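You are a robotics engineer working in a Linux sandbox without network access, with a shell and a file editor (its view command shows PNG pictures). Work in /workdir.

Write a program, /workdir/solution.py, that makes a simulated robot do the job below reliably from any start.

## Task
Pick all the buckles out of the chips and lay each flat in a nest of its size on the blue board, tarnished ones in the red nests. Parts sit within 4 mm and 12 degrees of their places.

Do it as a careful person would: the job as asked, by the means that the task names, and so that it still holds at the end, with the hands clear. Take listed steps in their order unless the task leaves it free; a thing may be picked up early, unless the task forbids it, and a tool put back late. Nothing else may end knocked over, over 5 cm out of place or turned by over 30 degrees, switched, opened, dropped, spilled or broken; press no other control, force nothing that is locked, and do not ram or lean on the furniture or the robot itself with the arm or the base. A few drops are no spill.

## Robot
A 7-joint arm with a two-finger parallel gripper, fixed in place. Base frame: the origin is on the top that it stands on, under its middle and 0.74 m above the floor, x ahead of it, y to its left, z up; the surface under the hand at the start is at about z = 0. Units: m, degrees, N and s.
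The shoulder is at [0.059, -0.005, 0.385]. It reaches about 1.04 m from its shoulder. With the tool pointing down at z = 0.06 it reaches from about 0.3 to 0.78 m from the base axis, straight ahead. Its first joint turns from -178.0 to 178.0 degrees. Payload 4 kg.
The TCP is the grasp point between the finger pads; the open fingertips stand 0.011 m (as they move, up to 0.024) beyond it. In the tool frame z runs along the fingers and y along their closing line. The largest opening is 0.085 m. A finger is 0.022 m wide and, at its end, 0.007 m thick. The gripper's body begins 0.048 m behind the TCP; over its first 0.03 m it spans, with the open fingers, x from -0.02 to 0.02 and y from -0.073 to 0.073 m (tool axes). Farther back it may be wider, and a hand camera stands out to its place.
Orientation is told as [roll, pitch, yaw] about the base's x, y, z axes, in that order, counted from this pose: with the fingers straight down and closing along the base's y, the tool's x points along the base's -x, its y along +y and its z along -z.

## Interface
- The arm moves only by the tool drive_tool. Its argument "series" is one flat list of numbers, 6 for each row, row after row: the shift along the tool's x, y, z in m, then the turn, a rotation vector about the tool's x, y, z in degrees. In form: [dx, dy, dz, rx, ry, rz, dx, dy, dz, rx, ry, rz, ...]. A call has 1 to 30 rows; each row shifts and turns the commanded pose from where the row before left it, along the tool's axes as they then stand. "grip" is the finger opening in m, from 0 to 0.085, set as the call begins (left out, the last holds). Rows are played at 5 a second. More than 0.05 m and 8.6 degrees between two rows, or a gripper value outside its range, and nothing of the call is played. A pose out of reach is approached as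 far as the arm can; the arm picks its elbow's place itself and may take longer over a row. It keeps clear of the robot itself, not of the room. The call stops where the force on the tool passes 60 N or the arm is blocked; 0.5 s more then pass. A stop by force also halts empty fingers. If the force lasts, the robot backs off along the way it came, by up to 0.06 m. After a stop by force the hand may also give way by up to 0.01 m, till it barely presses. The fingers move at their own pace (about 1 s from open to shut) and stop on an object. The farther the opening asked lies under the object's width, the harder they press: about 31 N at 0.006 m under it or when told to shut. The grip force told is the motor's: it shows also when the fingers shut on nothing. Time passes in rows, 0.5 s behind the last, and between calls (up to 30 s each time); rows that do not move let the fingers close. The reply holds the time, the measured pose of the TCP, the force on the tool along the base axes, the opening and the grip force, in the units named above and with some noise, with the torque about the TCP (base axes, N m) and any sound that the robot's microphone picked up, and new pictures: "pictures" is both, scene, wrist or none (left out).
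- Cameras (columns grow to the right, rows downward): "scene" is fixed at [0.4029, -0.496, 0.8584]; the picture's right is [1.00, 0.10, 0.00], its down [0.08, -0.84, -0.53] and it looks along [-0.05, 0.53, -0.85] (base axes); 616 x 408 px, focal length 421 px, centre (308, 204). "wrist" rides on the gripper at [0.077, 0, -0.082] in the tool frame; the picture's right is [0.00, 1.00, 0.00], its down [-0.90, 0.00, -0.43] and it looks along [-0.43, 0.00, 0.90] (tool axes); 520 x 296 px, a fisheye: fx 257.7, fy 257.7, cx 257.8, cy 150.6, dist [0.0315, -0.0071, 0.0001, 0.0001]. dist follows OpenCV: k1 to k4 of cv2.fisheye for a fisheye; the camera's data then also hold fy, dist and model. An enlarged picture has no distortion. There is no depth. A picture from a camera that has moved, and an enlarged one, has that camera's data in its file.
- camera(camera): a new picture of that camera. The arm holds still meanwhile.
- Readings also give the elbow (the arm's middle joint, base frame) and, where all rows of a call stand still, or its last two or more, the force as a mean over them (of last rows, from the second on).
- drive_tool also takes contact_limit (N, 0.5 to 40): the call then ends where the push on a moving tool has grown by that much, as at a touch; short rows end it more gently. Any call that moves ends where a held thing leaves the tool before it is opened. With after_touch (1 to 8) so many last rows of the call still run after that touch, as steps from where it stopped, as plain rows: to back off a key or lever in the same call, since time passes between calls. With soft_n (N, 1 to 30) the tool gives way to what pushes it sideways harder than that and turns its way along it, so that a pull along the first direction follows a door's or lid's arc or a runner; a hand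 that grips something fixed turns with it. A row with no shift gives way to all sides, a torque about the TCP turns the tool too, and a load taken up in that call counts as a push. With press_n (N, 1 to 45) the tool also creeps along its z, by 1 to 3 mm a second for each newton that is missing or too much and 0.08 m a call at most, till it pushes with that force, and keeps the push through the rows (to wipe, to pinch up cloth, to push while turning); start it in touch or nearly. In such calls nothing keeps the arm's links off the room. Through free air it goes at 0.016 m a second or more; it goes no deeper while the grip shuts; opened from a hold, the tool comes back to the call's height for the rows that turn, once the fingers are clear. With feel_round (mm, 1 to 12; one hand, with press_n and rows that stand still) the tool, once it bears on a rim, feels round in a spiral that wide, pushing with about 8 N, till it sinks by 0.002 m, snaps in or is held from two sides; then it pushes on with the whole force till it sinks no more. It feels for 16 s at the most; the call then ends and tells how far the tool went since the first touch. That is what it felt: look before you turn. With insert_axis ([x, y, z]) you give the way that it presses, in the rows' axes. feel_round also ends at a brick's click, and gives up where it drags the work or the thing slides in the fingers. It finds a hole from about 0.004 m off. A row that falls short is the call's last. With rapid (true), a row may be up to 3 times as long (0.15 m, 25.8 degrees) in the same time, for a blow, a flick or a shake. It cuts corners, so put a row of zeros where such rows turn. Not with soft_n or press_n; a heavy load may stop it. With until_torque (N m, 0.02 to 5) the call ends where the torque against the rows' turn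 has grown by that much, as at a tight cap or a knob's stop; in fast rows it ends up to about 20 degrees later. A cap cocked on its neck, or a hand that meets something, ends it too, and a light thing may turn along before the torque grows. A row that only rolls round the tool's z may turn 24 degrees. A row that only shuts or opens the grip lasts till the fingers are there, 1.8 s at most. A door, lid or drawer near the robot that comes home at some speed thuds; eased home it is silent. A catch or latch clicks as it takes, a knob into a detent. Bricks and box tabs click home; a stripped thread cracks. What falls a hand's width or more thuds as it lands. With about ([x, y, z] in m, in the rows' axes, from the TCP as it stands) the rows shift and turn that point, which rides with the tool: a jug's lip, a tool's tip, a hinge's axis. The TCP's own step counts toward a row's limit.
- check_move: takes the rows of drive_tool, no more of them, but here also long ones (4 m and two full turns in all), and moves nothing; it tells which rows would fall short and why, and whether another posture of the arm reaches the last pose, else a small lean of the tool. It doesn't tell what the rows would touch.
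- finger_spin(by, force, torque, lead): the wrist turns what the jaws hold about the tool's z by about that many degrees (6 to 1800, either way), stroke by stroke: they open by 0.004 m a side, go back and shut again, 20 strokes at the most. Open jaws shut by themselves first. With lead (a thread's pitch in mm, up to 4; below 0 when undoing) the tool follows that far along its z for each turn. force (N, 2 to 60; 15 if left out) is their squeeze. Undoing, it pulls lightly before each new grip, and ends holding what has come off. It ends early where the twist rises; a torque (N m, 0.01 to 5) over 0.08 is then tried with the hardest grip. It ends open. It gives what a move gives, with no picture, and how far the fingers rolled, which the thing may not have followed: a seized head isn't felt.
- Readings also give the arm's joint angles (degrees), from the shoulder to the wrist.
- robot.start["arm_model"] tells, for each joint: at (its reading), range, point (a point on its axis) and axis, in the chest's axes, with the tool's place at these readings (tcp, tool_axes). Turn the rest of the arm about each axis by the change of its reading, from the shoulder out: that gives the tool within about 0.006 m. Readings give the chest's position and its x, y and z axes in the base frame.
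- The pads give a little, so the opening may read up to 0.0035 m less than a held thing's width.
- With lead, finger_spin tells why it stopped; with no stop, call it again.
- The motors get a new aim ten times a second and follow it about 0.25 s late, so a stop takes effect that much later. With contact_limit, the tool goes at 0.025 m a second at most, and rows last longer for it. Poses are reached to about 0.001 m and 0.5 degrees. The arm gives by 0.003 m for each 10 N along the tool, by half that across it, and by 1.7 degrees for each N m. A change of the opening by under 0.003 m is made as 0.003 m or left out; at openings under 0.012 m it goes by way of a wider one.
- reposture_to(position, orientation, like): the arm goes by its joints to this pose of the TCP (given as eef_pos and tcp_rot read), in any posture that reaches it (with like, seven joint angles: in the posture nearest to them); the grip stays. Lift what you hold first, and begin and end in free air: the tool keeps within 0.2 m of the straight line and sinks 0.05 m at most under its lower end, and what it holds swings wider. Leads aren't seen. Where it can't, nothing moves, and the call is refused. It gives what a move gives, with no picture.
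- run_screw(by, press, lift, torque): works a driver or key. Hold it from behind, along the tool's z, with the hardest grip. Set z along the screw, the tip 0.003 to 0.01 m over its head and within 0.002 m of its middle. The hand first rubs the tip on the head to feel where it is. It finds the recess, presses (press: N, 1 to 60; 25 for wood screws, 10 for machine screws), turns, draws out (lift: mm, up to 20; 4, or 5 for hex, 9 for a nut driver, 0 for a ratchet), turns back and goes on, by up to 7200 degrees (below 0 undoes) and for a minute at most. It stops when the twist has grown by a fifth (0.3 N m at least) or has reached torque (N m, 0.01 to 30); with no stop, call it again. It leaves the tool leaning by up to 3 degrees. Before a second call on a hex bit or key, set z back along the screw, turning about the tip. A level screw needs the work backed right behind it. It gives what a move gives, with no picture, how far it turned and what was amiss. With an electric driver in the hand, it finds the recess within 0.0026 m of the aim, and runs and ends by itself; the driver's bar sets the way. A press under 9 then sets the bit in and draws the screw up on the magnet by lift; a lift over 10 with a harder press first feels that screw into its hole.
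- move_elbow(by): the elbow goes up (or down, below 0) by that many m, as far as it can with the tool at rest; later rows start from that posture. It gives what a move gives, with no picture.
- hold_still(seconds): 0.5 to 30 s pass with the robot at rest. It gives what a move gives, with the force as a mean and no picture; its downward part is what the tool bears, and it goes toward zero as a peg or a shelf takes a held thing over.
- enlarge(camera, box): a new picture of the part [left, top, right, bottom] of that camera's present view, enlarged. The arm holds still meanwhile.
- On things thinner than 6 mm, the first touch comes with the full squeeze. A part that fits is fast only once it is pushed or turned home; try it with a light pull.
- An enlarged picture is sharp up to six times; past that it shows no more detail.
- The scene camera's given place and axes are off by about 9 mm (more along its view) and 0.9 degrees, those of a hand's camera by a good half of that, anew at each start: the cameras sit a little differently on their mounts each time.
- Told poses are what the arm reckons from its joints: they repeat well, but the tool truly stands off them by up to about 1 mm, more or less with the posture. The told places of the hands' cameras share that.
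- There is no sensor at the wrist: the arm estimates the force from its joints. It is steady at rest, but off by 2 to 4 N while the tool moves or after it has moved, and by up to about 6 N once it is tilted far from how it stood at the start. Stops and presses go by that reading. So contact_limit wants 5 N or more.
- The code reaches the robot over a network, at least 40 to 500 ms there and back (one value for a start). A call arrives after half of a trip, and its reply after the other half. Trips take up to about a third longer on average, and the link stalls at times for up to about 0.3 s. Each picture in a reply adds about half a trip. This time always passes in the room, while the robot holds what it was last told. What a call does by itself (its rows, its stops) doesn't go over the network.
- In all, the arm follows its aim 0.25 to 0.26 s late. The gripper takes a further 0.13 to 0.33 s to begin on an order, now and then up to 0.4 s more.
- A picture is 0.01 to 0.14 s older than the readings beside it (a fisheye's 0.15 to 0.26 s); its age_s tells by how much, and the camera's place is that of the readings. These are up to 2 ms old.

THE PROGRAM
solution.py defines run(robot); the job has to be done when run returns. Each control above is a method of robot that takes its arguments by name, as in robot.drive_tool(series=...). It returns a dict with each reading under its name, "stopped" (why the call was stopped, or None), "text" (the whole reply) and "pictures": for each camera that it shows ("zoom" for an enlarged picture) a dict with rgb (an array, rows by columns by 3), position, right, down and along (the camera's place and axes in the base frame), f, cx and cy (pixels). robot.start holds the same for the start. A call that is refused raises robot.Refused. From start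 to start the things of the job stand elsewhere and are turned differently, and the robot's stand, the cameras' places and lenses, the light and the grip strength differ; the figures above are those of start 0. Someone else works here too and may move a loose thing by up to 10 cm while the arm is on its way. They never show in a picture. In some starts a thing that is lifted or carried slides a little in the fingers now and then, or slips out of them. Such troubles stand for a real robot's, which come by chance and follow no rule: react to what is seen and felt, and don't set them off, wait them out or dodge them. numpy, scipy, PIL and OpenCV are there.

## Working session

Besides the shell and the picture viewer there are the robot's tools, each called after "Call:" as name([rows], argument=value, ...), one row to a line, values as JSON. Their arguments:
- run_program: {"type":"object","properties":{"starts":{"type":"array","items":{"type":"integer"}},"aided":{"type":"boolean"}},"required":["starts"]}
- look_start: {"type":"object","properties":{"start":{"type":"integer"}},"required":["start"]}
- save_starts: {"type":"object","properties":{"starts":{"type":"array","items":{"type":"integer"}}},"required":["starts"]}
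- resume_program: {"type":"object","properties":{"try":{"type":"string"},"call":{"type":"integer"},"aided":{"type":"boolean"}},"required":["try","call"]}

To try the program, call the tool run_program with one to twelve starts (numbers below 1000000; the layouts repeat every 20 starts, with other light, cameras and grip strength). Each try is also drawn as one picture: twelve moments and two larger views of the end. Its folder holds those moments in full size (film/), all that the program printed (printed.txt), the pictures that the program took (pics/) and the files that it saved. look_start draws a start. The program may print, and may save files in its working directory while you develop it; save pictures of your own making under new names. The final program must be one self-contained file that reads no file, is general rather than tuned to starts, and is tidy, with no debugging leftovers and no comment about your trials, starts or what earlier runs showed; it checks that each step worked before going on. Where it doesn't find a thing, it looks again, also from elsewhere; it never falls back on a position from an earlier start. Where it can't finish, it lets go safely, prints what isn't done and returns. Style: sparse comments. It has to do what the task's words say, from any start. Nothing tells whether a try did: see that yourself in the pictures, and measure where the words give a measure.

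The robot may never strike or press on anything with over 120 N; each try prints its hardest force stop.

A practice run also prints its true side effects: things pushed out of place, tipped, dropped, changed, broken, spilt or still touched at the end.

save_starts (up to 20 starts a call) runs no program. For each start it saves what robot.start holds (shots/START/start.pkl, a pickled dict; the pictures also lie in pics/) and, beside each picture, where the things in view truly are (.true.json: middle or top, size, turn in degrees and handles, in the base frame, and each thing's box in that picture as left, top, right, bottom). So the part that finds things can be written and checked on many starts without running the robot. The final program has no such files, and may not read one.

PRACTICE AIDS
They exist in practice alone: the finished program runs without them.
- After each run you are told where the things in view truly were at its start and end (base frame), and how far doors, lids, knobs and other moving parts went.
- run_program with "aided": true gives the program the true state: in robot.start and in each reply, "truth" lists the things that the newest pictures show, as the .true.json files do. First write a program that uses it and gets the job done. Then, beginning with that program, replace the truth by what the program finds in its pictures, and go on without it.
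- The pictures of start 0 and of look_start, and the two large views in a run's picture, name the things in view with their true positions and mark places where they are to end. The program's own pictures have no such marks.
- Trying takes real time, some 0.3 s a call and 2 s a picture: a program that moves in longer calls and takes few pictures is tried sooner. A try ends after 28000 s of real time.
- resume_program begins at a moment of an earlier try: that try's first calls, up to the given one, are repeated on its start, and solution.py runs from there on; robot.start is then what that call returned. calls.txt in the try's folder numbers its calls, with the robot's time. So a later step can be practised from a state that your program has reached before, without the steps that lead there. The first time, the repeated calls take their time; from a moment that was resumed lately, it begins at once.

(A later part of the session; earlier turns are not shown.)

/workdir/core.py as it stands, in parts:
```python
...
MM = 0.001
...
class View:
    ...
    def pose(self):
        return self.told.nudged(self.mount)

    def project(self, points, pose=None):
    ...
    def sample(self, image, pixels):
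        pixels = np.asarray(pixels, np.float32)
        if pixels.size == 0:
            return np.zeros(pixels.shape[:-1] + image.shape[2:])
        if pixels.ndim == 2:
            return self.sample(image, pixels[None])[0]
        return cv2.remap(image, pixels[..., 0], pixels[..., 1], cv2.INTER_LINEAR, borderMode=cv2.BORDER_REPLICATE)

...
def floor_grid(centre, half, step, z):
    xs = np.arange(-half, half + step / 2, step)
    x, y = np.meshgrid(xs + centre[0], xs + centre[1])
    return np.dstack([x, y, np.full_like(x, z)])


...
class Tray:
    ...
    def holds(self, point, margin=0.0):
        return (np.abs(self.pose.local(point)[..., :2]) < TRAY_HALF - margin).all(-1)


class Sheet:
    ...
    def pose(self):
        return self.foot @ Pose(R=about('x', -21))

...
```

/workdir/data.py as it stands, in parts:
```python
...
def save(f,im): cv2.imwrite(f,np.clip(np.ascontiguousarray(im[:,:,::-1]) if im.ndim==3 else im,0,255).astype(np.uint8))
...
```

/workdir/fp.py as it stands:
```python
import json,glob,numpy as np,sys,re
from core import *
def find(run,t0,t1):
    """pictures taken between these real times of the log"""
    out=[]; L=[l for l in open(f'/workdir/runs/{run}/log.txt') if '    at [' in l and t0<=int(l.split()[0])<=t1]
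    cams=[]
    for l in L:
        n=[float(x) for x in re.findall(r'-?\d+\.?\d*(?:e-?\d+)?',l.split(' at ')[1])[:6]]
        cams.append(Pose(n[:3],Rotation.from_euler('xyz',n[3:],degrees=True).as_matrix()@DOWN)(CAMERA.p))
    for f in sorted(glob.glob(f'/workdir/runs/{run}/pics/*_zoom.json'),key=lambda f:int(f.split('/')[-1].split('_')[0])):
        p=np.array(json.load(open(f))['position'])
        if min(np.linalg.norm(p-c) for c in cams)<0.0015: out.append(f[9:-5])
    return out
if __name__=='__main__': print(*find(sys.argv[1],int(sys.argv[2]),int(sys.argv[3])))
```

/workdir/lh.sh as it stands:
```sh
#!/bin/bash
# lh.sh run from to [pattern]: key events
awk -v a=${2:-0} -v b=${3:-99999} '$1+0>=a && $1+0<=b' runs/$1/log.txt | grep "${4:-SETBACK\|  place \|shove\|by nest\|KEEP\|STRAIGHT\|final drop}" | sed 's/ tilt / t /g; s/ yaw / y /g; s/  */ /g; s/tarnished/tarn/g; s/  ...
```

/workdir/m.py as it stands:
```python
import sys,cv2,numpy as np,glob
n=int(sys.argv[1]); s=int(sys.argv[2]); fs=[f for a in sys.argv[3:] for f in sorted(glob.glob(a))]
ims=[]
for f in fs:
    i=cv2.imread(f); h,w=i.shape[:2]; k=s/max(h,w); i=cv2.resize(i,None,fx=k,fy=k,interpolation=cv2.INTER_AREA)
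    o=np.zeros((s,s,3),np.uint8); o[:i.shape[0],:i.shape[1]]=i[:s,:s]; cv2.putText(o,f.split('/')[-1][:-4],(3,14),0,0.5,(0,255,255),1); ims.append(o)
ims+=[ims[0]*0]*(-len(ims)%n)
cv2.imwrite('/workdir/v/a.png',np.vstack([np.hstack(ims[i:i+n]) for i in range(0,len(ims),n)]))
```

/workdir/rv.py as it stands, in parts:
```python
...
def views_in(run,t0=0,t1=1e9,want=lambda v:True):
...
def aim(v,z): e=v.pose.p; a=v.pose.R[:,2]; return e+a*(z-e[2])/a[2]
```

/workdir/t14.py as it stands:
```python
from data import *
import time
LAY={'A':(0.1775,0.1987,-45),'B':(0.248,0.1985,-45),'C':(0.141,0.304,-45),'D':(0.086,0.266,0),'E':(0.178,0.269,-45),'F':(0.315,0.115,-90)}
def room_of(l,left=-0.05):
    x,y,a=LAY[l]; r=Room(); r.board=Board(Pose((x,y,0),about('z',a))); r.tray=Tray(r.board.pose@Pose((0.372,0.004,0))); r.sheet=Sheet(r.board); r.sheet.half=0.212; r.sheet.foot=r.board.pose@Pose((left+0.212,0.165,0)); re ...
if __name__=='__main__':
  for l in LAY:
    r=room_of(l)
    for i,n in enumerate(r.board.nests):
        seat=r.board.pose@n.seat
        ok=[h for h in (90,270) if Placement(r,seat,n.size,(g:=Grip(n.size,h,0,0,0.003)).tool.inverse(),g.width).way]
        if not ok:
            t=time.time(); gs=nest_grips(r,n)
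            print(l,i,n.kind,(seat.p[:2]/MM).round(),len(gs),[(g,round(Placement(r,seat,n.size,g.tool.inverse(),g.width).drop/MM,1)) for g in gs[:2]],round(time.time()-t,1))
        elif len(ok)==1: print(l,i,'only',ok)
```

View /workdir/v/a.png

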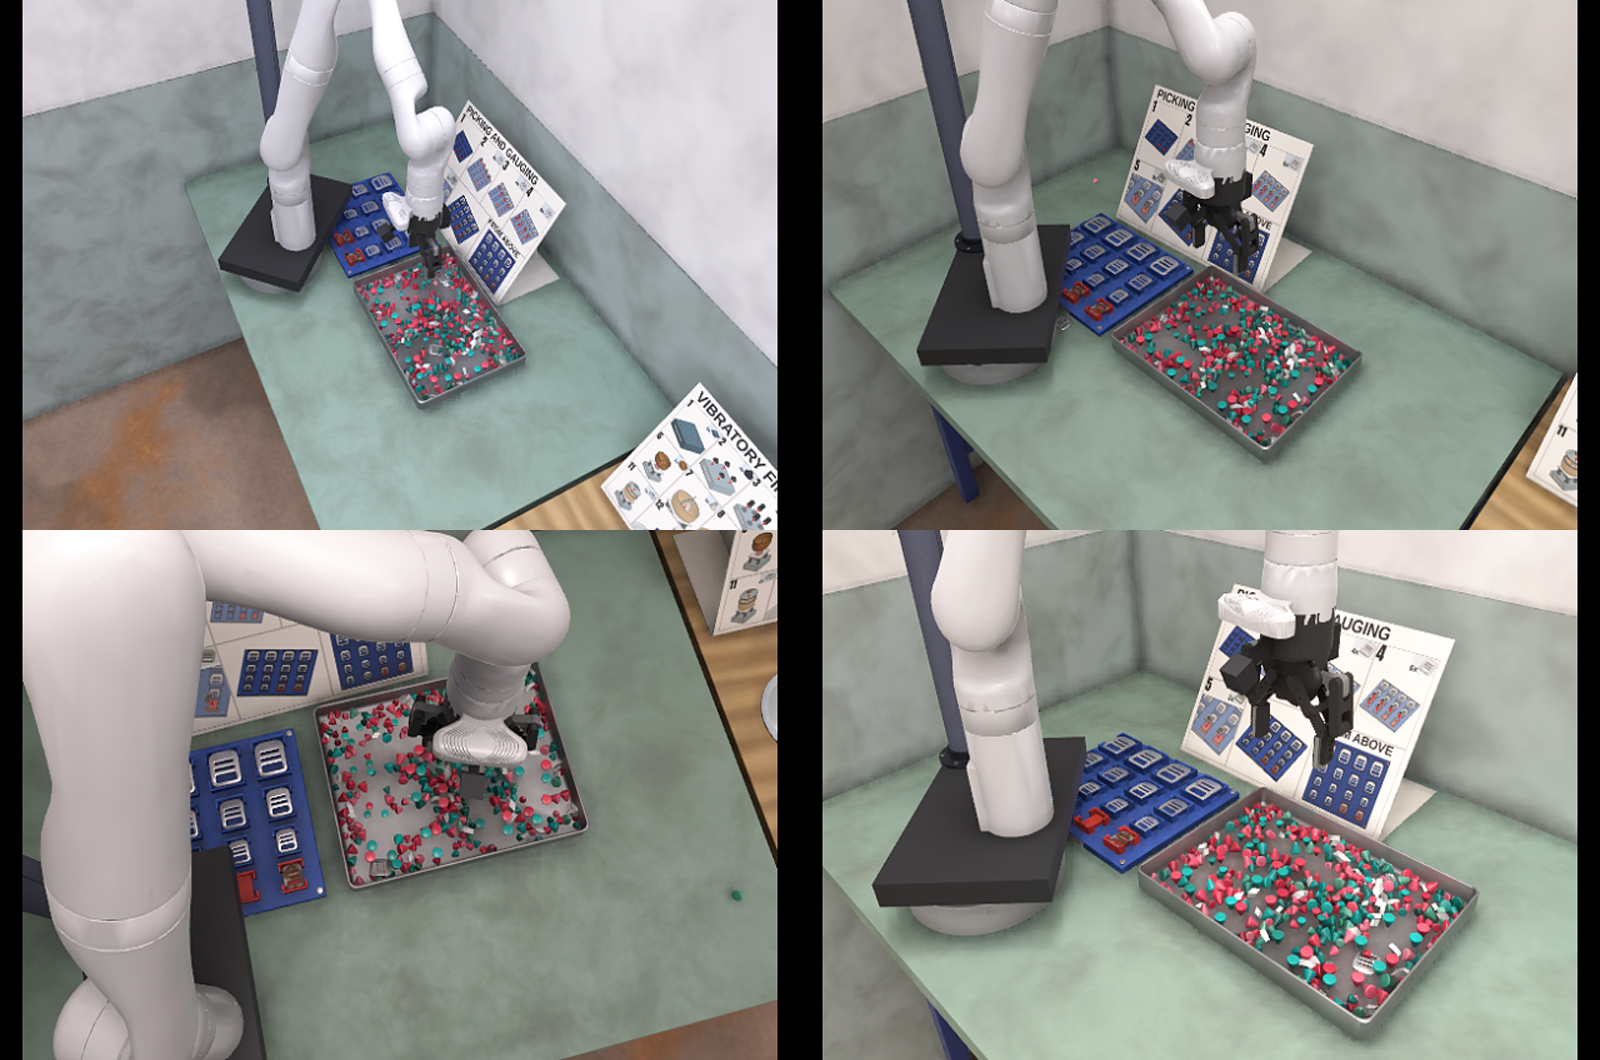

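```bash
cd /workdir && for s in 106 109; do echo == $s; grep -n "60 N\|passed\|blocked\|farther than" runs/021_start$s/log.txt | sed 's/  */ /g' | cut -c1-330; done; grep -n "STRAIGHTEN" runs/021_start106/log.txt | wc -l;  grep -h "    at" runs/021_start106/log.txt | grep -o "stopped[^;]*" | sed 's/[0-9]\+/N/g' | cut -c1-70 | sort | uniq -c
```

```text
== 106
849:1402 SETBACK row 1 steps farther than a row can; nothing moved
1878:2603 at [0.4921 0.372 0.0358] [-2.6, 0.3, 130.4] h 90 q [ 49 61 15 83 -21 37 -75] F [-1.6, -0.8, 0.3] w 0.0115 40.8 e [0. 0. 0.] stopped in row 7: the arm was blocked (hand on something outside); the commanded pose is now the measured one 
1889:2613 at [0.4699 0.3549 0.0293] [-4.2, 5.2, 129.3] h 85 q [ 55 59 18 91 -20 29 -79] F [-0.2, -0.4, 0.1] w 0.0847 1.0 e [0. 0. 0.] stopped in row 3: the force on the tool passed its limit at 61 N (the readings are from after the stop); the commanded pose is now the measu 
2138:2866 at [0.4819 0.3587 0.034 ] [3.7, 14.3, -43.9] h 283 q [ 13 67 -35 83 28 38 84] F [-0.5, -1.2, 0.1] w 0.0815 0.9 e [0. 0. 0.] stopped in row 2: the force on the tool passed its limit at 60 N (the readings are from after the stop); the commanded pose is now the measu 
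2158:2917 at [0.104 0.2719 0.2466] [2.9, 9.9, 159.3] h 69 q [147 56 104 128 -46 74 -42] F [-0.1, -0.7, -0.6] w 0.0851 0.0 e [-47.4 12.4 -2.6] stopped in row 9: the arm was blocked (forearm on something outside); the commanded pose is now the measured one 
2159:2917 at [0.1037 0.2732 0.2488] [2.6, 9.5, 159.1] h 69 q [146 63 109 127 -49 81 -36] F [-0.3, -1.3, -0.6] w 0.0851 0.0 e [0. 0. 0.] stopped in row 1: the arm was blocked (forearm on something outside); the commanded pose is now the measured one 
2160:2918 at [0.1021 0.274 0.2504] [2.5, 8.9, 158.9] h 69 q [145 64 111 127 -50 83 -34] F [-1.4, -1.8, 0.7] w 0.0847 0.0 e [0. 0. 0.] stopped in row 1: the arm was blocked (forearm on something outside); the commanded pose is now the measured one 
2161:2919 at [0.0961 0.2789 0.2529] [2.2, 7.8, 156.8] h 67 q [145 64 112 126 -50 86 -37] F [0.1, -0.8, 0.7] w 0.0851 0.1 e [0. 0. 0.] stopped in row 2: the arm was blocked (forearm on something outside); the commanded pose is now the measured one 
2164:2923 at [0.0769 0.2788 0.243 ] [3.5, 3.6, -143.7] h 124 q [152 51 103 131 -49 69 13] F [-1.7, 0.0, -0.8] w 0.0851 0.0 e [18. -1.8 3.2] stopped in row 6: the arm was blocked (forearm on something outside); the commanded pose is now the measured one 
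2185:2973 at [0.0834 0.2707 0.242 ] [-0.2, 8.5, 129.4] h 38 q [149 54 101 128 -46 74 -75] F [-0.7, -0.9, 0.7] w 0.0851 0.0 e [-30.4 12.7 0.2] stopped in row 12: the arm was blocked (forearm on something outside); the commanded pose is now the measured one 
2186:2974 at [0.0653 0.2744 0.2443] [-0.4, 7.0, 127.5] h 34 q [152 51 100 128 -46 72 -81] F [-0.7, -1.3, -0.1] w 0.0851 0.0 e [0. 0. 0.] stopped in row 3: the arm was blocked (forearm on something outside); the commanded pose is now the measured one 
2187:2975 at [0.0453 0.2749 0.2435] [-0.2, 6.4, 135.1] h 37 q [156 50 99 128 -46 71 -78] F [-0.7, -1.2, 0.4] w 0.0851 0.1 e [0. 0. 0.] stopped in row 3: the arm was blocked (forearm on something outside); the commanded pose is now the measured one 
2188:2976 at [0.0451 0.277 0.2456] [-0.2, 6.6, 134.8] h 37 q [157 47 97 128 -44 68 -81] F [-1.8, -1.3, -0.1] w 0.0851 0.0 e [0. 0. 0.] stopped in row 2: the arm was blocked (forearm on something outside); the commanded pose is now the measured one 
2274:3163 at [0.0966 0.2737 0.2485] [2.8, 9.6, 155.8] h 65 q [148 55 102 127 -45 74 -48] F [-0.5, -0.1, 0.7] w 0.0847 0.1 e [-21.7 6. 1.6] stopped in row 10: the arm was blocked (forearm on something outside); the commanded pose is now the measured one 
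2277:3167 at [0.0829 0.2695 0.2448] [-1.2, 1.3, -175.6] h 98 q [146 57 112 134 -54 80 -4] F [-2.3, -1.1, 0.6] w 0.0847 0.0 e [0. 0. 0.] stopped in row 3: the arm was blocked (forearm on something outside); the commanded pose is now the measured one 
2278:3168 at [0.1159 0.2903 0.2412] [2.0, 9.6, 154.1] h 66 q [140 69 111 125 -54 88 -36] F [-1.3, -1.0, 0.2] w 0.0847 0.0 e [14.6 3.5 0.7] stopped in row 7: the arm was blocked; the commanded pose is now the measured one 
2319:3263 at [0.0808 0.2738 0.2433] [-0.3, 8.5, 127.7] h 36 q [149 53 100 127 -46 74 -78] F [-1.4, -0.7, 1.7] w 0.0847 0.0 e [-32.9 15.6 1.6] stopped in row 12: the arm was blocked (forearm on something outside); the commanded pose is now the measured one 
2320:3264 at [0.0597 0.2755 0.2439] [-0.2, 7.0, 127.3] h 33 q [153 50 99 127 -46 72 -83] F [-1.3, -1.8, 0.8] w 0.0847 0.0 e [0. 0. 0.] stopped in row 3: the arm was blocked (forearm on something outside); the commanded pose is now the measured one 
2321:3264 at [0.0368 0.2747 0.2436] [0.1, 6.3, 136.5] h 37 q [158 49 98 128 -46 70 -79] F [1.0, 0.0, -0.2] w 0.0847 0.0 e [-7.8 -0.2 -0. ] stopped in row 3: the arm was blocked (forearm on something outside); the commanded pose is now the measured one 
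2322:3265 at [0.0476 0.2777 0.2456] [-0.1, 6.3, 136.2] h 39 q [156 48 98 128 -45 70 -78] F [-3.1, 0.2, 0.5] w 0.0847 0.0 e [0. 0. 0.] stopped in row 2: the arm was blocked (forearm on something outside); the commanded pose is now the measured one 
== 109
2410:2951 at [ 0.483 -0.1888 0.0349] [-2.7, 0.8, 163.6] h 190 q [-50 62 -37 102 57 36 -38] F [-0.7, 1.8, 4.0] w 0.0411 0.0 e [ 2.4 1.4 -3.4] stopped in row 6: the force on the tool passed its limit at 60 N (the readings are from after the stop); the commanded pose is now the measu 
2423:2965 at [ 0.4787 -0.1897 0.0613] [-3.1, 0.3, 163.6] h 190 q [-51 59 -40 103 54 39 -35] F [1.3, -0.1, -1.1] w 0.0384 0.0 e [-1.3 -1. -2.2] ('SHORT', [("joints allow a turn about the tool's z of", '[240.0, -220.0]'), ('stops so far', '1, the hardest at 60 N')])
2458:3004 at [ 0.4208 -0.1364 0.0648] [-3.0, 0.1, -1.5] h 17 q [ -12 46 9 120 -14 14 -149] F [0.3, -0.5, -0.6] w 0.0393 0.1 e [ 0.3 -2. -0.9] ('SHORT', [("joints allow a turn about the tool's z of", '[80.0, -360.0]'), ('stops so far', '1, the hardest at 60 N')])
2475:3030 at [ 0.4847 -0.1696 0.0315] [-1.4, 0.1, 78.4] h 100 q [ -29 54 -10 105 24 21 -101] F [1.4, -1.9, 8.7] w 0.0343 1.5 e [ 1.5 -0.4 3.7] ('SHORT', [('mean force', '[1.4, -1.93, 8.71]'), ("joints allow a turn about the tool's z of", '[150.0, -320.0]'), ('stops so far', '1, the hardest at 60 N')])
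2477:3031 at [ 0.481 -0.1678 0.0542] [-1.5, 0.0, 78.6] h 101 q [ -30 51 -12 107 23 23 -100] F [2.4, 0.5, -0.3] w 0.0343 0.0 e [-1.5 1.3 -3.6] ('SHORT', [("joints allow a turn about the tool's z of", '[150.0, -310.0]'), ('stops so far', '1, the hardest at 60 N')])
2483:3038 at [ 0.4822 -0.1703 0.0297] [-1.4, 0.1, 78.5] h 101 q [ -29 54 -10 106 23 20 -100] F [1.5, -2.2, 7.2] w 0.0348 0.6 e [-1. -1.1 1.9] ('SHORT', [('mean force', '[1.48, -2.25, 7.43]'), ("joints allow a turn about the tool's z of", '[150.0, -310.0]'), ('stops so far', '1, the hardest at 60 N')])
2485:3039 at [ 0.4817 -0.1668 0.0551] [-1.0, 0.1, 79.0] h 101 q [ -30 51 -12 106 24 24 -101] F [1.2, 0.3, -0.7] w 0.0343 0.1 e [-0.8 2.3 -2.7] ('SHORT', [("joints allow a turn about the tool's z of", '[150.0, -310.0]'), ('stops so far', '1, the hardest at 60 N')])
2491:3046 at [ 0.4822 -0.1706 0.0303] [-1.5, -0.2, 78.7] h 101 q [ -30 54 -11 106 24 20 -100] F [2.2, -2.2, 5.1] w 0.0343 0.8 e [-1. -1.4 2.5] ('SHORT', [('mean force', '[2.2, -2.24, 5.2]'), ("joints allow a turn about the tool's z of", '[150.0, -310.0]'), ('stops so far', '1, the hardest at 60 N')])
2496:3050 at [ 0.4802 -0.167 0.0582] [-0.7, -0.4, 79.0] h 101 q [-31 51 -13 106 22 25 -99] F [1.4, 0.6, -0.5] w 0.0343 0.1 e [-2.2 2. -4.6] ('SHORT', [("joints allow a turn about the tool's z of", '[150.0, -310.0]'), ('stops so far', '1, the hardest at 60 N')])
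2532:3087 at [ 0.4186 -0.1347 0.0636] [0.5, -0.3, 165.4] h 186 q [-38 50 -26 118 54 25 -45] F [1.3, 0.7, -0.4] w 0.0388 0.0 e [-0.9 -1.6 -1.4] ('SHORT', [("joints allow a turn about the tool's z of", '[250.0, -240.0]'), ('stops so far', '1, the hardest at 60 N')])
2568:3127 at [ 0.5 -0.1801 0.0576] [-0.6, 0.2, -116.8] h 266 q [-50 64 -46 99 61 47 37] F [2.3, 0.6, 0.3] w 0.034 0.1 e [-1.9 0.4 -5. ] ('SHORT', [("joints allow a turn about the tool's z of", '[310.0, -140.0]'), ('stops so far', '1, the hardest at 60 N')])
2586:3147 at [ 0.4323 -0.137 0.0379] [1.5, 45.3, -17.6] h 362 q [-42 89 -58 61 48 101 150] F [-0.4, 0.4, 14.9] w 0.0396 1.2 e [ 0.7 -0.6 7.2] ('SHORT', [('mean force', '[-0.49, 0.34, 14.88]'), ("joints allow a turn about the tool's z of", '[360.0, -30.0]'), ('stops so far', '1, the hardest at 60 N')])
2588:3148 at [ 0.4307 -0.1355 0.0532] [0.5, 44.5, -18.3] h 361 q [-42 87 -58 64 48 101 149] F [0.2, -0.5, -0.8] w 0.0393 0.1 e [-0.8 1.2 -7.5] ('SHORT', [("joints allow a turn about the tool's z of", '[360.0, -30.0]'), ('stops so far', '1, the hardest at 60 N')])
2629:3201 at [ 0.5029 -0.1748 0.0558] [-1.8, 0.2, 62.8] h 84 q [-18 51 5 103 -9 24 -88] F [1.2, 0.4, 0.4] w 0.0343 0.1 e [-0.2 -0.5 -1.9] ('SHORT', [("joints allow a turn about the tool's z of", '[130.0, -330.0]'), ('stops so far', '1, the hardest at 60 N')])
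2640:3215 at [ 0.508 -0.1767 0.0592] [-2.7, 0.3, 62.6] h 84 q [-18 51 6 103 -10 24 -87] F [-0.1, 0.1, -0.5] w 0.034 0.0 e [ 4.9 -2.2 -3.5] ('SHORT', [("joints allow a turn about the tool's z of", '[130.0, -330.0]'), ('stops so far', '1, the hardest at 60 N')])
2661:3236 at [ 0.4154 -0.1305 0.0563] [0.6, -0.1, -18.2] h 2 q [ -8 48 18 120 -47 19 -132] F [0.1, -0.4, -0.3] w 0.0396 0.2 e [ 0.5 1. -1.8] ('SHORT', [("joints allow a turn about the tool's z of", '[60.0, -360.0]'), ('stops so far', '1, the hardest at 60 N')])
2672:3247 at [ 0.416 -0.1262 0.0618] [1.0, 0.1, -18.1] h 2 q [ -7 47 19 121 -48 20 -132] F [1.5, 0.0, -0.3] w 0.0396 0.0 e [ 0.6 5.7 -1.3] ('SHORT', [("joints allow a turn about the tool's z of", '[60.0, -360.0]'), ('stops so far', '1, the hardest at 60 N')])
2703:3279 at [ 0.508 -0.1722 0.0608] [-1.2, 0.3, 61.5] h 82 q [-14 51 11 102 -18 28 -82] F [1.6, -0.4, -0.1] w 0.034 0.2 e [ 2.6 -1.1 -1.7] ('SHORT', [("joints allow a turn about the tool's z of", '[130.0, -330.0]'), ('stops so far', '1, the hardest at 60 N')])
2981:3545 at [0.3417 0.0141 0.2511] [0.4, -3.9, -145.3] h 209 q [ -9 13 -16 126 8 45 21] F [1.3, 1.0, 0.2] w 0.0852 0.0 e [-0.2 1.9 1.8] ('SHORT', [("joints allow a turn about the tool's z of", '[210.0, -240.0]'), ('stops so far', '1, the hardest at 60 N')])
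3034:3606 at [0.1292 0.1755 0.172 ] [2.0, -12.2, -151.0] h 148 q [ 43 24 -22 141 7 28 -42] F [1.6, -0.4, -0.4] w 0.0852 0.1 e [ 0.5 1.3 -1.6] ('SHORT', [("joints allow a turn about the tool's z of", '[250.0, -320.0]'), ('stops so far', '1, the hardest at 60 N')])
3204:3809 at [ 0.5101 -0.1764 0.0614] [0.4, -0.5, 61.4] h 83 q [ -5 54 27 100 -39 36 -64] F [0.1, 0.8, 1.1] w 0.034 0.2 e [ 3.9 -3.2 -1.6] ('SHORT', [("joints allow a turn about the tool's z of", '[130.0, -320.0]'), ('stops so far', '1, the hardest at 60 N')])
3336:4016 at [ 0.5045 -0.1833 0.064 ] [1.3, 30.0, -120.2] h 280 q [-57 60 -25 99 -16 30 116] F [1.8, 1.4, -0.5] w 0.034 0.0 e [ 4.5 -2.4 -0.6] ('SHORT', [("joints allow a turn about the tool's z of", '[330.0, -130.0]'), ('stops so far', '1, the hardest at 60 N')])
3355:4033 at [ 0.4995 -0.1746 0.032 ] [-0.9, 15.0, -119.5] h 272 q [-39 57 -12 100 -11 25 103] F [-5.6, 8.2, 10.4] w 0.0348 4.2 e [-1.9 4. 2.6] ('SHORT', [('mean force', '[-5.82, 8.11, 10.4]'), ("joints allow a turn about the tool's z of", '[320.0, -140.0]'), ('stops so far', '1, the hardest at 60 N')])
3357:4034 at [ 0.5047 -0.1857 0.0569] [0.9, 14.5, -120.4] h 271 q [-40 54 -12 101 -11 26 102] F [0.4, 1.4, 0.1] w 0.0352 0.0 e [ 3.2 -7. -2.5] ('SHORT', [("joints allow a turn about the tool's z of", '[320.0, -140.0]'), ('stops so far', '1, the hardest at 60 N')])
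3363:4040 at [ 0.4989 -0.1759 0.0329] [-0.5, 15.0, -119.5] h 272 q [-40 57 -13 101 -10 25 103] F [-8.6, 7.9, 10.6] w 0.0352 5.1 e [-2.5 2.7 3.5] ('SHORT', [('mean force', '[-8.65, 7.88, 11.0]'), ("joints allow a turn about the tool's z of", '[320.0, -140.0]'), ('stops so far', '1, the hardest at 60 N')])
3368:4043 at [ 0.5014 -0.181 0.0643] [-0.3, 14.8, -120.5] h 271 q [-40 53 -12 101 -10 28 101] F [1.1, 0.5, 0.6] w 0.0343 0.0 e [-0.1 -2.2 -0.1] ('SHORT', [("joints allow a turn about the tool's z of", '[320.0, -140.0]'), ('stops so far', '1, the hardest at 60 N')])
3400:4068 at [ 0.5044 -0.1831 0.0633] [1.0, 29.8, -119.2] h 281 q [-58 61 -27 98 -11 31 113] F [1.7, -0.7, -0.1] w 0.0343 0.1 e [ 2.9 -2. -1.3] ('SHORT', [("joints allow a turn about the tool's z of", '[330.0, -120.0]'), ('stops so far', '1, the hardest at 60 N')])
3508:4302 at [ 0.4018 -0.0303 0.0726] [0.1, 0.3, -134.9] h 230 q [-24 47 -26 126 64 21 -11] F [1.5, -0.2, -0.4] w 0.0 27.6 e [0.1 2.3 0.8] ('SHORT', [("joints allow a turn about the tool's z of", '[300.0, -200.0]'), ('stops so far', '1, the hardest at 60 N')])
3
      1 stopped in row N: the arm was blocked
     15 stopped in row N: the arm was blocked (forearm on something outside)
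      1 stopped in row N: the arm was blocked (hand on something outside)
     61 stopped in row N: the force on the tool changed by as much as was aske
      2 stopped in row N: the force on the tool passed its limit at N N (the r
      6 stopped in row N: the held thing left the tool
```

```bash
cd /workdir && cat > lq.sh <<'EOF'
#!/bin/bash
# lq.sh run from to: compact full log
awk -v a=$2 -v b=$3 '$1+0>=a && $1+0<=b' runs/$1/log.txt | sed "s/('SHORT.*//; s/ \[[-0-9., ]*\] h / h /; s/ e \[[^]]*\]//; s/  */ /g; s/\[ /[/g; s/\(\.[0-9][0-9][0-9]\)[0-9]*/\1/g; s/stopped in row/row/; s/the force on the tool //" | { [ -z "$Q" ] && sed 's/ q \[[^]]*\]//' || sed 's/ F \[.*\] w [0-9.]* [0-9.]*//'; } | cut -c1-${W:-110}
EOF
chmod +x lq.sh; Q=1 ./lq.sh 021_start106 2900 2917; echo; ./lq.sh 021_start106 2596 2613; echo; ./lq.sh 021_start106 1398 1402
```

```text
2902 at [0.575 0.211 0.263] h 178 q [16 41 -11 75 8 65 -7] 
2905 at [0.463 0.212 0.262] h 172 q [19 29 -12 98 7 54 -14] 
2909 at [0.350 0.210 0.263] h 164 q [25 18 -13 115 6 47 -22] 
2913 survey 2 
2917 at [0.104 0.271 0.246] h 69 q [147 56 104 128 -46 74 -42] row 9: the arm was blocked (forearm on somethin
2917 at [0.103 0.273 0.248] h 69 q [146 63 109 127 -49 81 -36] row 1: the arm was blocked (forearm on somethin

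2596 at [0.480 0.361 0.034] h 89 F [-1.1, -2.1, 1.5] w 0.051 0.1 
2597 at [0.483 0.364 0.035] h 90 F [4.9, 3.6, -2.4] w 0.034 2.6 
2598 at [0.483 0.364 0.034] h 89 F [6.1, 4.9, 6.6] w 0.035 5.7 
2598 sweep 7.1
2599 at [0.483 0.364 0.034] h 90 F [21.9, 18.0, -35.4] w 0.036 10.7 
2601 at [0.492 0.372 0.035] h 90 F [20.5, 21.4, -29.3] w 0.011 40.7 
2603 at [0.492 0.372 0.035] h 90 F [-1.6, -0.8, 0.3] w 0.011 40.8 row 7: the arm was blocked (hand on somethin
2603 over 2.0 [39. 44. 50.]
2604 at [0.492 0.372 0.035] h 89 F [-1.8, -1.1, 0.2] w 0.05 0.0 
2605 at [0.491 0.371 0.036] h 89 F [-1.4, -1.0, 1.1] w 0.033 0.2 
2607 at [0.483 0.364 0.030] h 89 F [5.6, 2.9, 5.8] w 0.034 2.9 
2609 at [0.487 0.368 0.031] h 89 F [10.8, 8.1, 0.3] w 0.023 11.3 
2609 closed 23.4 of 28.0 high 4.3
2611 at [0.488 0.369 0.032] h 89 F [-0.8, -1.0, -1.2] w 0.033 0.1 
2611 SETBACK the fingers missed
2612 at [0.483 0.364 0.031] h 89 F [0.8, 1.1, -0.8] w 0.034 1.9 row 3: changed by as much as was asked; the co
2612 HANDLE <small [322.1 158.4 13.2] yaw -130.2 tilt 24.2 s 0.76 c 0.07 b -0.01> open 2
2613 at [0.469 0.354 0.029] h 85 F [-0.2, -0.4, 0.1] w 0.084 1.0 row 3: passed its limit at 61 N (the readings

1398 held <small [481.1 231.5 53.3] yaw 154.2 tilt 118.4 s 0.74 c 0.00 b -0.02> was 0.39 change [-3.3 0.1 -3.5
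1402 at [0.560 0.087 0.081] h 78 F [-1.7, -1.7, 0.4] w 0.032 31.7 
1402 SETBACK row 1 steps farther than a row can; nothing moved
```

```bash
cd /workdir && W=130 ./lh.sh 021_start109 0 9999 'no place\|no grip\|STRAYS\|take up\|lifted' | awk 'NR<=26'
```

```text
1123 SETBACK no grip in reach
1231 SETBACK no grip in reach
1334 SETBACK no grip in reach
1449 SETBACK no grip in reach
1484 STRAYS [<stray [401 -333 4] 13x11 chip True>]
1528 STRAYS [<stray [273 -264 4] 15x10 chip True>]
1573 STRAYS [<stray [249 -187 4] 15x11 chip True>]
1619 STRAYS [<stray [323 -312 4] 13x11 chip True>]
1637 SETBACK no place to lay it down
1975 STRAYS [<stray [256 -192 4] 9x3 chip True>]
1994 STRAYS [<stray [257 -197 4] 11x8 chip True>]
2056 STRAYS [<stray [273 -259 4] 11x8 chip True>]
2205 SETBACK no grip in reach
2312 SETBACK no grip in reach
2427 SETBACK no grip in reach
2553 SETBACK no grip in reach
2667 SETBACK no grip in reach
2781 SETBACK no grip in reach
2806 STRAYS [<stray [342 -293 4] 9x5 chip True>]
2868 STRAYS [<stray [367 -359 4] 10x5 chip True>]
2884 SETBACK no place to lay it down
3386 SETBACK no grip in reach
3505 SETBACK no grip in reach
3604 SETBACK no grip in reach
3706 SETBACK no grip in reach
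3888 STRAYS [<stray [301 -240 4] 9x4 chip True>]
```

```bash
cd /workdir && Q=1 W=170 ./lq.sh 021_start109 985 1125 | awk '!/check:/ || ++n<4' | head -40; grep -c "check:" runs/021_start109/log.txt
```

```text
 986 at [0.305 0.045 0.147] h 348 q [-6 27 -18 142 28 14 138] 
 988 at [0.157 0.252 0.107] h 362 q [55 45 -30 124 41 41 141] 
 990 at [0.049 0.257 0.092] h 362 q [70 63 -36 104 31 67 150] 
 990 place small [-108. -94.] drop 6.6 short 0.026
 992 at [0.051 0.242 0.061] h 362 q [71 66 -35 106 33 63 148] 
 994 held <small [52.3 237.2 39.4] yaw -44.8 tilt 1.5 s 0.88 c 0.00 b -0.01> was 0.23 change [0.2 0.6 0.8] [-1.2 0.2 -0. ] | true smal [53. 237. 39.] yaw -45.0 tilt 0
 994 board off [-0.1 -0. 0.3]
 994 final drop 6.6 short 0.026 gap 6.5
 996 at [0.050 0.233 0.051] h 361 q [72 66 -34 108 35 59 146] 
 997 at [0.051 0.232 0.051] h 360 q [72 66 -33 108 34 59 146] 
 998 at [0.050 0.232 0.050] h 361 q [72 66 -33 108 35 59 146] 
 999 at [0.050 0.233 0.052 ] h 361 q [72 66 -33 108 34 59 147] 
1000 at [0.051 0.232 0.048] h 360 q [72 66 -33 108 35 59 146] 
1000 release off [0.1 -0.6 -0.4]
1001 at [0.051 0.232 0.048] h 361 q [72 66 -33 108 34 59 146] 
1002 at [0.048 0.257 0.092] h 361 q [71 62 -36 104 31 67 149] 
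1002 HANDLE <small [52.6 227.3 26. ] yaw -44.9 tilt 0.0 s 0.79 c 0.00 b -0.01> open 4
1004 check: row 6, 7, 8, 9, 10, 11, 12, 13, 14, 15, 16, 17, 18, 19, 20, 21, 22, 23, 24, 25, 26, 27, 28, 29, 30 (row 6: the arm would meet the robot's body; short by 0.001
1007 at [0.049 0.254 0.107] h 276 q [81 46 -14 118 11 44 84] 
1009 at [0.049 0.250 0.120] h 193 q [90 36 6 130 -17 30 30] 
1011 at [0.052 0.227 0.128] h 129 q [87 33 14 140 -47 25 -3] 
1013 seen <small [53.4 226.9 26.2] yaw -44.9 tilt 1.2 s 0.88 c 0.00 b 0.00> guessed 0.88 | true smal [53. 226. 26.] yaw -45.0 tilt 0
1013 by nest [-108. -94.] [0.6 26. 5.9] -0.0 1.2 | TRUE [1.2 25.4 6. ] yaw -0 tilt 0 z [0.024, 0.028]
1015 check: row 24, 25, 26, 27, 28, 29, 30 (row 24: the arm would meet the robot's body; short by 0.002 m and 6.0 degrees; another posture of the arm reaches the last pos
1016 check: row 24, 25, 26, 27, 28, 29, 30 (row 24: the arm would meet the robot's body; short by 0.003 m and 5.0 degrees; another posture of the arm reaches the last pos
1054 at [0.338 0.019 0.247] h 213 q [37 12 40 130 -12 42 48] 
1055 at [0.421 -0.078 0.270] h 218 q [21 21 44 114 -19 52 58] 
1058 STRAIGHTEN [87. 33. 14. 140. -47. 25. -3.] [-12. 18. 0. 112. -0. 50. 1.] None
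1123 SETBACK no grip in reach
1123 HANDLE <small [53.4 226.9 26.2] yaw -44.9 tilt 1.2 s 0.88 c 0.00 b 0.00> open 4
1125 at [0.126 0.168 0.171] h 159 q [42 25 -23 140 7 30 -32] 
1353
```

```bash
cd /workdir && W=125 ./lh.sh 021_start109 1449 1640 'HANDLE\|examined\|  grip <\|shed\|set down\|held\|STRAYS\|SETB'
```

```text
1449 SETBACK no grip in reach
1449 HANDLE <small [507.8 -67.6 15.5] y 70.3 t 5.0 s 0.68 c 0.08 b -0.03> open 4
1453 grip <grip h 90 lean -2 along 0.0 sink 2.0 bite 3.5 span 20.2> for None
1465 shed 62 -2
1469 held <small [506.8 -66.8 50.4] y 114.2 t 63.1 s 0.44 c 0.13> was 0.21 change [-0.1 -0.1 0.4] [0.7 -0 0.3] | true smal [5
1473 set down excess 0 flat lean -1
1476 HANDLE <small [397.6 -344.9 2] y 150.0 t 0.0 s 0.81 c 0.05> open 4
1484 STRAYS [<stray [401 -333 4] 13x11 chip True>]
1484 examined <small [397.6 -345.4 1.9] y 149.7 t 0.5 s 0.77 c 0.07> things 1 clean False
1487 grip <grip h 90 lean 45 along 4.1 sink 3.0 bite 3.0 span 6.7> for None
1500 shed -45 45
1504 held <small [471.7 -184.5 49.7] y 149.6 t 88.9 s 0.54 c 0.08> was 0.15 change [0.8 -0.4 -0.5] [-0.9 0.2 -0.1] | true sma
1508 set down excess 0 flat lean 44
1512 HANDLE <small [270.2 -274.5 2] y 165.0 t 0.0 s 0.77 c 0.07> open 4
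1528 STRAYS [<stray [273 -264 4] 15x10 chip True>]
1528 examined <small [271.6 -275.5 1.5] y 164.7 t 0.8 s 0.78 c 0.06> things 1 clean False
1537 grip <grip h 90 lean 45 along 2.1 sink 2.0 bite 2.2 span 5.0> for None
1550 shed -45 45
1554 held <small [416.1 -129.2 50] y 164.5 t 87.2 s 0.53 c 0.09 b -0.03> was 0.29 change [0.7 -0.3 -0.5] [-2.5 -0 -0.3] | tru
1558 set down excess 0 flat lean 42
1562 HANDLE <small [248.8 -196.8 2] y 180.0 t 0.0 s 0.78 c 0.06> open 4
1573 STRAYS [<stray [249 -187 4] 15x11 chip True>]
1573 examined <small [250 -197.8 1.4] y -179.9 t 0.8 s 0.76 c 0.07> things 1 clean False
1578 grip <grip h 90 lean 45 along -2.1 sink 2.0 bite 2.3 span 4.5> for None
1592 shed -45 45
1595 held <small [367.3 -79.8 50.3] y 179.9 t 89.4 s 0.48 c 0.12> was 0.43 change [0.2 0.1 0.1] [-1 -0.4 -0.1] | true smal [3
1601 set down excess 0 flat lean 45
1605 HANDLE <small [319.8 -323.9 2] y 150.0 t 0.0 s 0.76 c 0.07> open 4
1619 STRAYS [<stray [323 -312 4] 13x11 chip True>]
1619 examined <small [320.1 -324.1 1.5] y 150.5 t 0.6 s 0.75 c 0.06> things 1 clean False
1622 grip <grip h 90 lean 45 along -2.1 sink 2.0 bite 2.2 span 5.0> for None
1634 shed -45 44
1637 held <small [466 -178.3 49.5] y 149.0 t 89.0 s 0.52 c 0.13> was 0.5 change [0.2 0 0] [-0.5 -0.7 -0.5] | true smal [466 -
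1637 SETBACK no place to lay it down
```

```bash
cd /workdir && grep -h "board at" runs/021_start{100,109,117}/log.txt; W=150 ./lh.sh 021_start100 0 9999 'shove\|stroke\|by nest \[-108'|head -12; awk '$1>=1013 && $1<=1123' runs/021_start109/log.txt | grep check: | sed 's/.*(row/(row/; s/short by [0-9.]* m and [0-9.]* degrees//; s/row [0-9]*//' | cut -c1-110 | sort | uniq -c; awk '$1>=1013 && $1<=1123' runs/021_start109/log.txt | grep check: | sed 's/.*check: row \([0-9]*\).* \([0-9]*\) (row.*short by \([0-9.]*\) m and \([0-9.]*\).*/\1-\2:\3,\4/' | cut -c1-18| tr '\n' ' ' | cut -c1-700
```

```text
  43 board at [0.1771 0.199  0.    ] -45.08
  39 board at [0.1773 0.1991 0.    ] -44.88
  39 board at [0.1777 0.199  0.    ] -45.13
 150 by nest [-108 86] [0.4 -0.6 0.1] -0.1 0.9 | TRUE [1.3 -1.1 0] y 0 t 0 z [0.018, 0.024]
 448 by nest [-108 16] [0.2 -0.4 -0.2] 0.9 0.7 | TRUE [0.7 -0.8 0.5] y 1 t 0 z [0.018, 0.023]
1425 by nest [-108 -42] [0.3 -0.1 -0.2] -0.7 0.5 | TRUE [0.8 -0.6 0] y -1 t 0 z [0.018, 0.022]
2386 by nest [-108 -94] [0.5 25.7 5.8] 0.4 1.2 | TRUE [1.5 25.2 6] y 1 t 1 z [0.024, 0.028]
2403 shove [0.4 42.2] to [0.5 32.7] low 22.0 lean 63.0 skew 18 gap 8.7
2410 stroke 0.2 to -1.1 left 0.3 F -0.1 
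2422 by nest [-108 -94] [0.4 15.7 4.4] -0.1 16.8 | TRUE [1.6 15.3 5] y 0 t 17 z [0.018, 0.031]
2433 shove [0.2 31.5] to [0.1 23] low 24.9 lean 61.0 skew 18 gap 13.9
2439 stroke 0.6 to 1.1 left 0.0 F -1.3 
2452 by nest [-108 -94] [0.3 8.4 3.7] 0.4 14.3 | TRUE [0.9 7.5 4] y 0 t 13 z [0.018, 0.03]
2463 shove [0.4 24.4] to [0.5 14] low 24.9 lean 61.0 skew 18 gap 8.0
2471 stroke 1.4 to -0.2 left 0.2 F 0.2 
      1 (: the arm would meet the robot's body; ; another posture of the arm reache
      1 (: the arm would meet the robot's body; ; another posture of the arm reaches the la
      8 (: the arm would meet the robot's body; ; another posture of the arm reaches the last p
      1 (: the arm would meet the robot's body; ; another posture of the arm reaches the last po
     84 (: the arm would meet the robot's body; ; another posture of the arm reaches the last pose)
      1 (: the arm would meet the robot's body; short by 0.001 m an
24-30:0.002,6.0 24-30:0.003,5.0 21-23:0.003,8.0 22-23:0.002,7.0 25-30:0.006,5.0 24-30:0.002,7.0 20-22:0.004,8.0 21-22:0.002,7.0 24-30:0.002,6.0 20-30:0.001,3.0 22-27:0.008,7.0 23-28:0.011,1.0 23-30:0.001,4.0 25-30:0.002,3.0 22-23:0.003,7.0 1026     check: ro 25-30:0.002,13.0 23-30:0.001,6.0 20-22:0.003,8.0 21-22:0.004,7.0 24-30:0.001,4.0 22-30:0.002,9.0 20-22:0.004,7.0 22-23:0.005,7.0 25-30:0.007,6.0 24-30:0.004,7.0 20-23:0.003,7.0 20-23:0.001,3.0 24-30:0.002,8.0 23-30:0.002,4.0 21-23:0.002,7.0 20-23:0.003,7.0 24-30:0.002,4.0 24-30:0.004,6.0 20-23:0.002,7.0 23-30:0.002,4.0 24-30:0.002,7.0 25-30:0.005,7.0 21-23:0.003,8.0 22-23:0.002,7.0 23-30:0.003,6.0 26-30:0.012,7.0 21-24:0.003,7.0 22-23:0.
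```

```bash
cd /workdir && F="$(python3 fp.py 021_start109 1477 1505) $(python3 fp.py 021_start109 1550 1555)"; python3 m.py 4 330 $(for f in $(echo $F | tr ' ' '\n' | tail -8); do echo $f.png; done)
```

```text
(no output)
```

View /workdir/v/a.png

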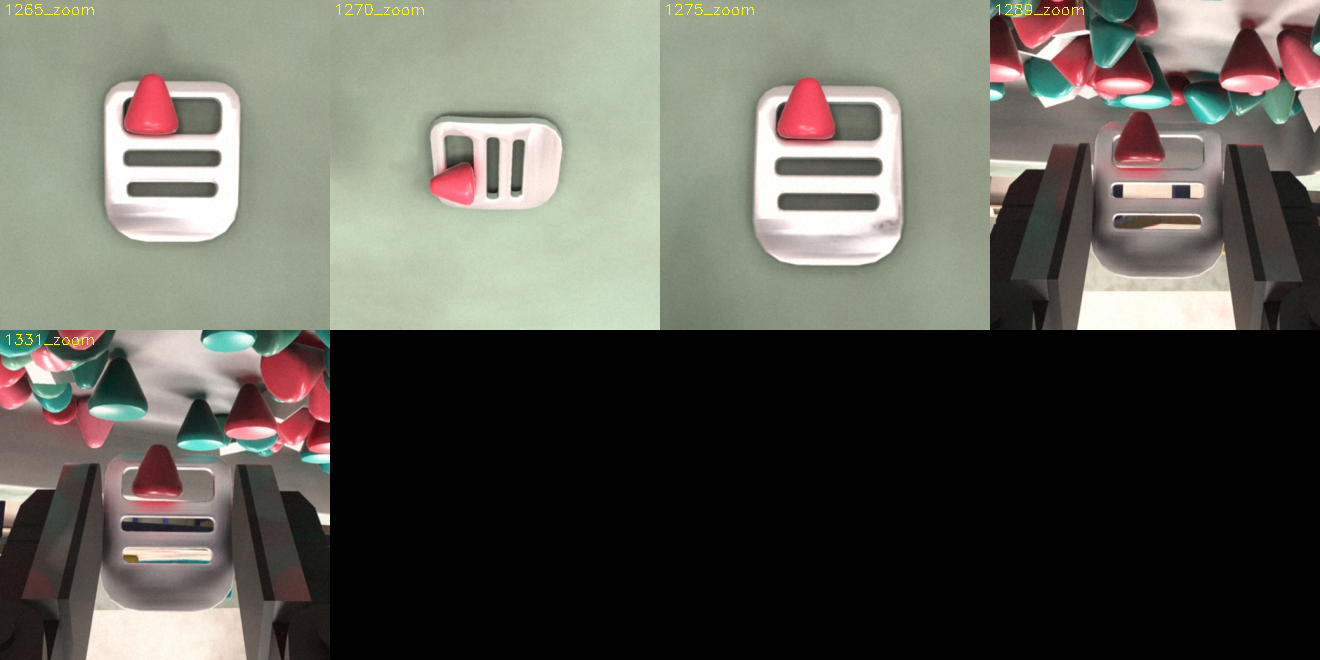

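```bash
cd /workdir && Q=1 W=150 ./lq.sh 021_start100 2386 2406 | sed 's/check: row \([0-9]*\).* \([0-9]*\) (row/check \1-\2/' | cut -c1-120 | head -20; cat kin.py | head -60; cat why.py | head -30
```

```text
2386 seen <small [52.8 226.7 26.2] yaw -44.7 tilt 1.2 s 0.90 c 0.00 b 0.00> guessed 0.89 | true smal [53. 226. 26.] yaw 
2386 by nest [-108. -94.] [0.5 25.7 5.8] 0.4 1.2 | TRUE [1.5 25.2 6. ] yaw 1 tilt 1 z [0.024, 0.028]
2388 check 27-30 27: the arm would meet the robot's body; short by 0.031 m and 2.0 degrees; another posture of the arm r
2389 check 26-30 26: the arm would meet the robot's body; short by 0.002 m and 5.0 degrees; another posture of the arm r
2390 check 23-27 23: the arm would meet the robot's body; short by 0.01 m and 0.0 degrees; another posture of the arm re
2391 check: row 24 (row 24: the arm would meet the robot's body; short by 0.003 m and 4.0 degrees; another posture of th
2394 at [0.050 0.261 0.114 ] h 211 q [50 57 -43 114 25 52 3] 
2396 at [0.060 0.267 0.103 ] h 276 q [44 77 -58 98 34 78 56] 
2398 elbow 0.125 to 0.004 [70 59 -11 99 -4 67 97] 2566.4 None
2399 at [0.066 0.264 0.100] h 298 q [65 64 -17 95 1 73 113] 
2399 at [0.072 0.261 0.099] h 320 q [61 69 -22 90 6 79 130] 
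2400 at [0.078 0.258 0.098] h 342 q [57 74 -29 86 11 85 146] 
2402 elbow 0.031 to 0.003 [68 70 -9 87 -3 84 161] 2572.3 None
2403 at [0.081 0.258 0.097] h 349 q [65 72 -14 85 0 86 165] 
2403 shove [0.4 42.2] to [0.5 32.7] low 22.0 lean 63.0 skew 18 gap 8.7
2404 at [0.080 0.256 0.048 ] h 349 q [62 80 -21 82 7 84 160] 
2405 at [0.080 0.257 0.043] h 349 q [62 80 -20 81 7 83 160] 
2406 at [0.081 0.257 0.043] h 349 q [62 80 -20 81 7 83 160] 
from t14 import *
import pickle
M=pickle.load(open('shots/0/start.pkl','rb'))['arm_model']
def fk(q):
    T=Pose(); pts=[]
    for a,p,ax,qq in zip(M['at'],M['point'],M['axis'],q):
        p=np.array(p)+(0,0,0.3848); pts.append(T(p)); R=turn(unit(np.array(ax))*np.radians(qq-a)); T=T@Pose(p-R@p,R)
    return T@Pose(np.array(M['tcp'])+(0,0,0.3848),np.array(M['tool_axes']).T),np.array(pts)
def ik(tool,q3,q0=None):
    az=azimuth(tool)
    def f(x):
        T,_=fk(np.r_[x[:2],q3,x[2:]]); return np.r_[(T.p-tool.p)*3,turn_vector(T.R@tool.R.T)]
    x0=q0 if q0 is not None else np.array([az,50,100,0,60,winding(tool)-180])
    r=least_squares(f,x0); return r.x,r.cost
if __name__=='__main__':
  for l,idx in (('D',(0,1,2,4,5)),('A',(0,1,2,5)),('E',(1,))):
    r=room_of(l,-0.04)
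    for i in idx:
        n=r.board.nests[i]; gs=nest_grips(r,n); g=gs[0][1]; p=best_placement_in(r,n,g.tool.inverse(),g.width); t=p.way[-1]
        print('   ',l,i,'winding',round(winding(t)),'short',p.short)
        for sgn in (-1,1):
            x=None; out=[]
            for q3 in (0,15,30,45):
                x,c=ik(t,sgn*q3,x); q=np.r_[x[:2],sgn*q3,x[2:]]; P=fk(q)[1]
                fa=np.linspace(P[3],P[5],12)
                out.append(f'q3 {sgn*q3} q6 {q[5]:.0f} q7 {wrap(q[6]):.0f} g {(r.sheet.gap(fa).min()-0.048)/MM:.0f}')
            print('       ',' | '.join(out))
from t14 import *
NAMES=['f','f','link','link','knuckle','body','flange','camera','bracket','plug']
def why(r,tool,w):
    out=[]
    parts=[(n,box_points(b,0.004),0) for n,b in zip(NAMES,hand_boxes(w))]+[('wrist',np.array([(0,0,z) for z in np.arange(-0.19,-0.33,-0.02)]),0.05)]
    for n,p,rad in parts:
        P=tool(p); L=r.board.pose.local(P)
        g={'plate':box_gap(P,BASE_PLATE).min(),'base':base_gap(P).min(),'sheet':r.sheet.gap(P).min(),'wall':np.minimum(0.34-L[:,1],L[:,0]+0.3).min()}
        if n!='f': g['board']=box_gap(L,box((-0.14,0.14),(-0.12,0.12),(0,WALL_TOP))).min(); g['any']=r.gap(P).min()
        k=min(g,key=g.get)
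        if g[k]-rad<0.004: out.append(f'{n}/{k} {1000*(g[k]-rad):.1f}')
    return ('' if within_reach(tool) else 'REACH ')+', '.join(sorted(set(out)))
if __name__=='__main__':
  for l,i,left,hd in (('D',0,-0.05,90),('D',1,-0.05,90),('D',2,-0.05,0),('A',0,-0.15,90),('A',0,-0.15,145),('A',1,-0.15,90),('A',1,-0.15,35)):
    r=room_of(l,left); n=r.board.nests[i]
    for lean in (50,58,64):
        for short in (0,12,24):
            g=Grip('small',hd,lean,0.008 if hd%90==0 else 0,0.0017)
            tool=(r.board.pose@n.seat.shifted(short*MM*about('z',hd)[:,0])@g.tool).shifted((WALL_TOP-SEAT+0.001)*UP)
            print(l,i,hd,lean,short,why(r,tool,g.width+0.004))
```

```bash
cd /workdir && cat > t44.py <<'EOF'
from rv import *
import sys
def discs(view, centre, half, step=0.4*MM):
    grid = floor_grid(centre, half + 0.008, step, 0.016)
    field = direction_field2(view, grid)
    x, y = np.moveaxis(floor_grid((0, 0), 20 * step, step, 0)[..., :2], -1, 0)
    r, a = np.hypot(x, y), 2 * np.arctan2(y, x)
    out = []
    for radius in RAD:
        ring = np.exp(-0.5 * ((r - radius*MM) / (0.35 * MM)) ** 2); ring /= ring.sum()
        out.append(sum(cv2.filter2D(field[..., i], -1, ring * f(a)) for i, f in enumerate((np.cos, np.sin))))
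    return grid, np.array(out)
def direction_field2(view, grid):
    pixels = view.project(grid)
    blur = max(0.5, 0.35 * np.linalg.norm(pixels[1, 0] - pixels[0, 0]))
    image = view.sample(cv2.GaussianBlur(np.log(view.rgb + 20), (0, 0), blur), pixels)
    gy, gx = np.gradient(image, axis=(0, 1))
    field = np.dstack([(gx * gx - gy * gy).mean(2), 2 * (gx * gy).mean(2)])
    energy = (gx * gx + gy * gy).mean(2)
    return (field / (energy + 0.15 * cv2.GaussianBlur(energy, (0, 0), 2) + 0.05 ** 2)[..., None]).astype(np.float32)
RAD=np.arange(4.0,7.1,0.33)
if __name__=='__main__':
    ims=[]
    for run,t0,t1,k in (('021_start117',1120,1400,0),('021_start106',1500,2100,1),('021_start104',1000,2000,1),('021_start109',1640,1900,0)):
        V=[(r,v) for r,v in views_in(run,t0,t1) if r.tray.holds(aim(v,0.01)) and v.opening>0.08 and v.pose.p[2]<0.2]
        for r,v in V[::max(1,len(V)//3)][:3]:
            c=aim(v,0.012); g,S=discs(v,c,0.03); best=S.max(0); im=cv2.resize(v.sample(v.rgb,v.project(g)),None,fx=2,fy=2)
            for i,j in zip(*np.nonzero((best==cv2.dilate(best,np.ones((11,11))))&(best>0.3))):
                rad=RAD[S[:,i,j].argmax()]; cv2.circle(im,(2*int(j),2*int(i)),int(rad*5),(255,255,0),1); cv2.putText(im,f'{best[i,j]*100:.0f}/{rad:.1f}',(2*int(j)-25,2*int(i)),0,0.45,(0,0,0),2); cv2.putText(im,f'{best[i,j]*100:.0f}/{rad:.1f}',(2*int(j)-25,2*int(i)),0,0.45,(255,255,0),1)
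            ims.append(im)
    save('v/a.png',grid(ims,4,(380,380)))
EOF
python3 t44.py
```

```text
(no output)
```

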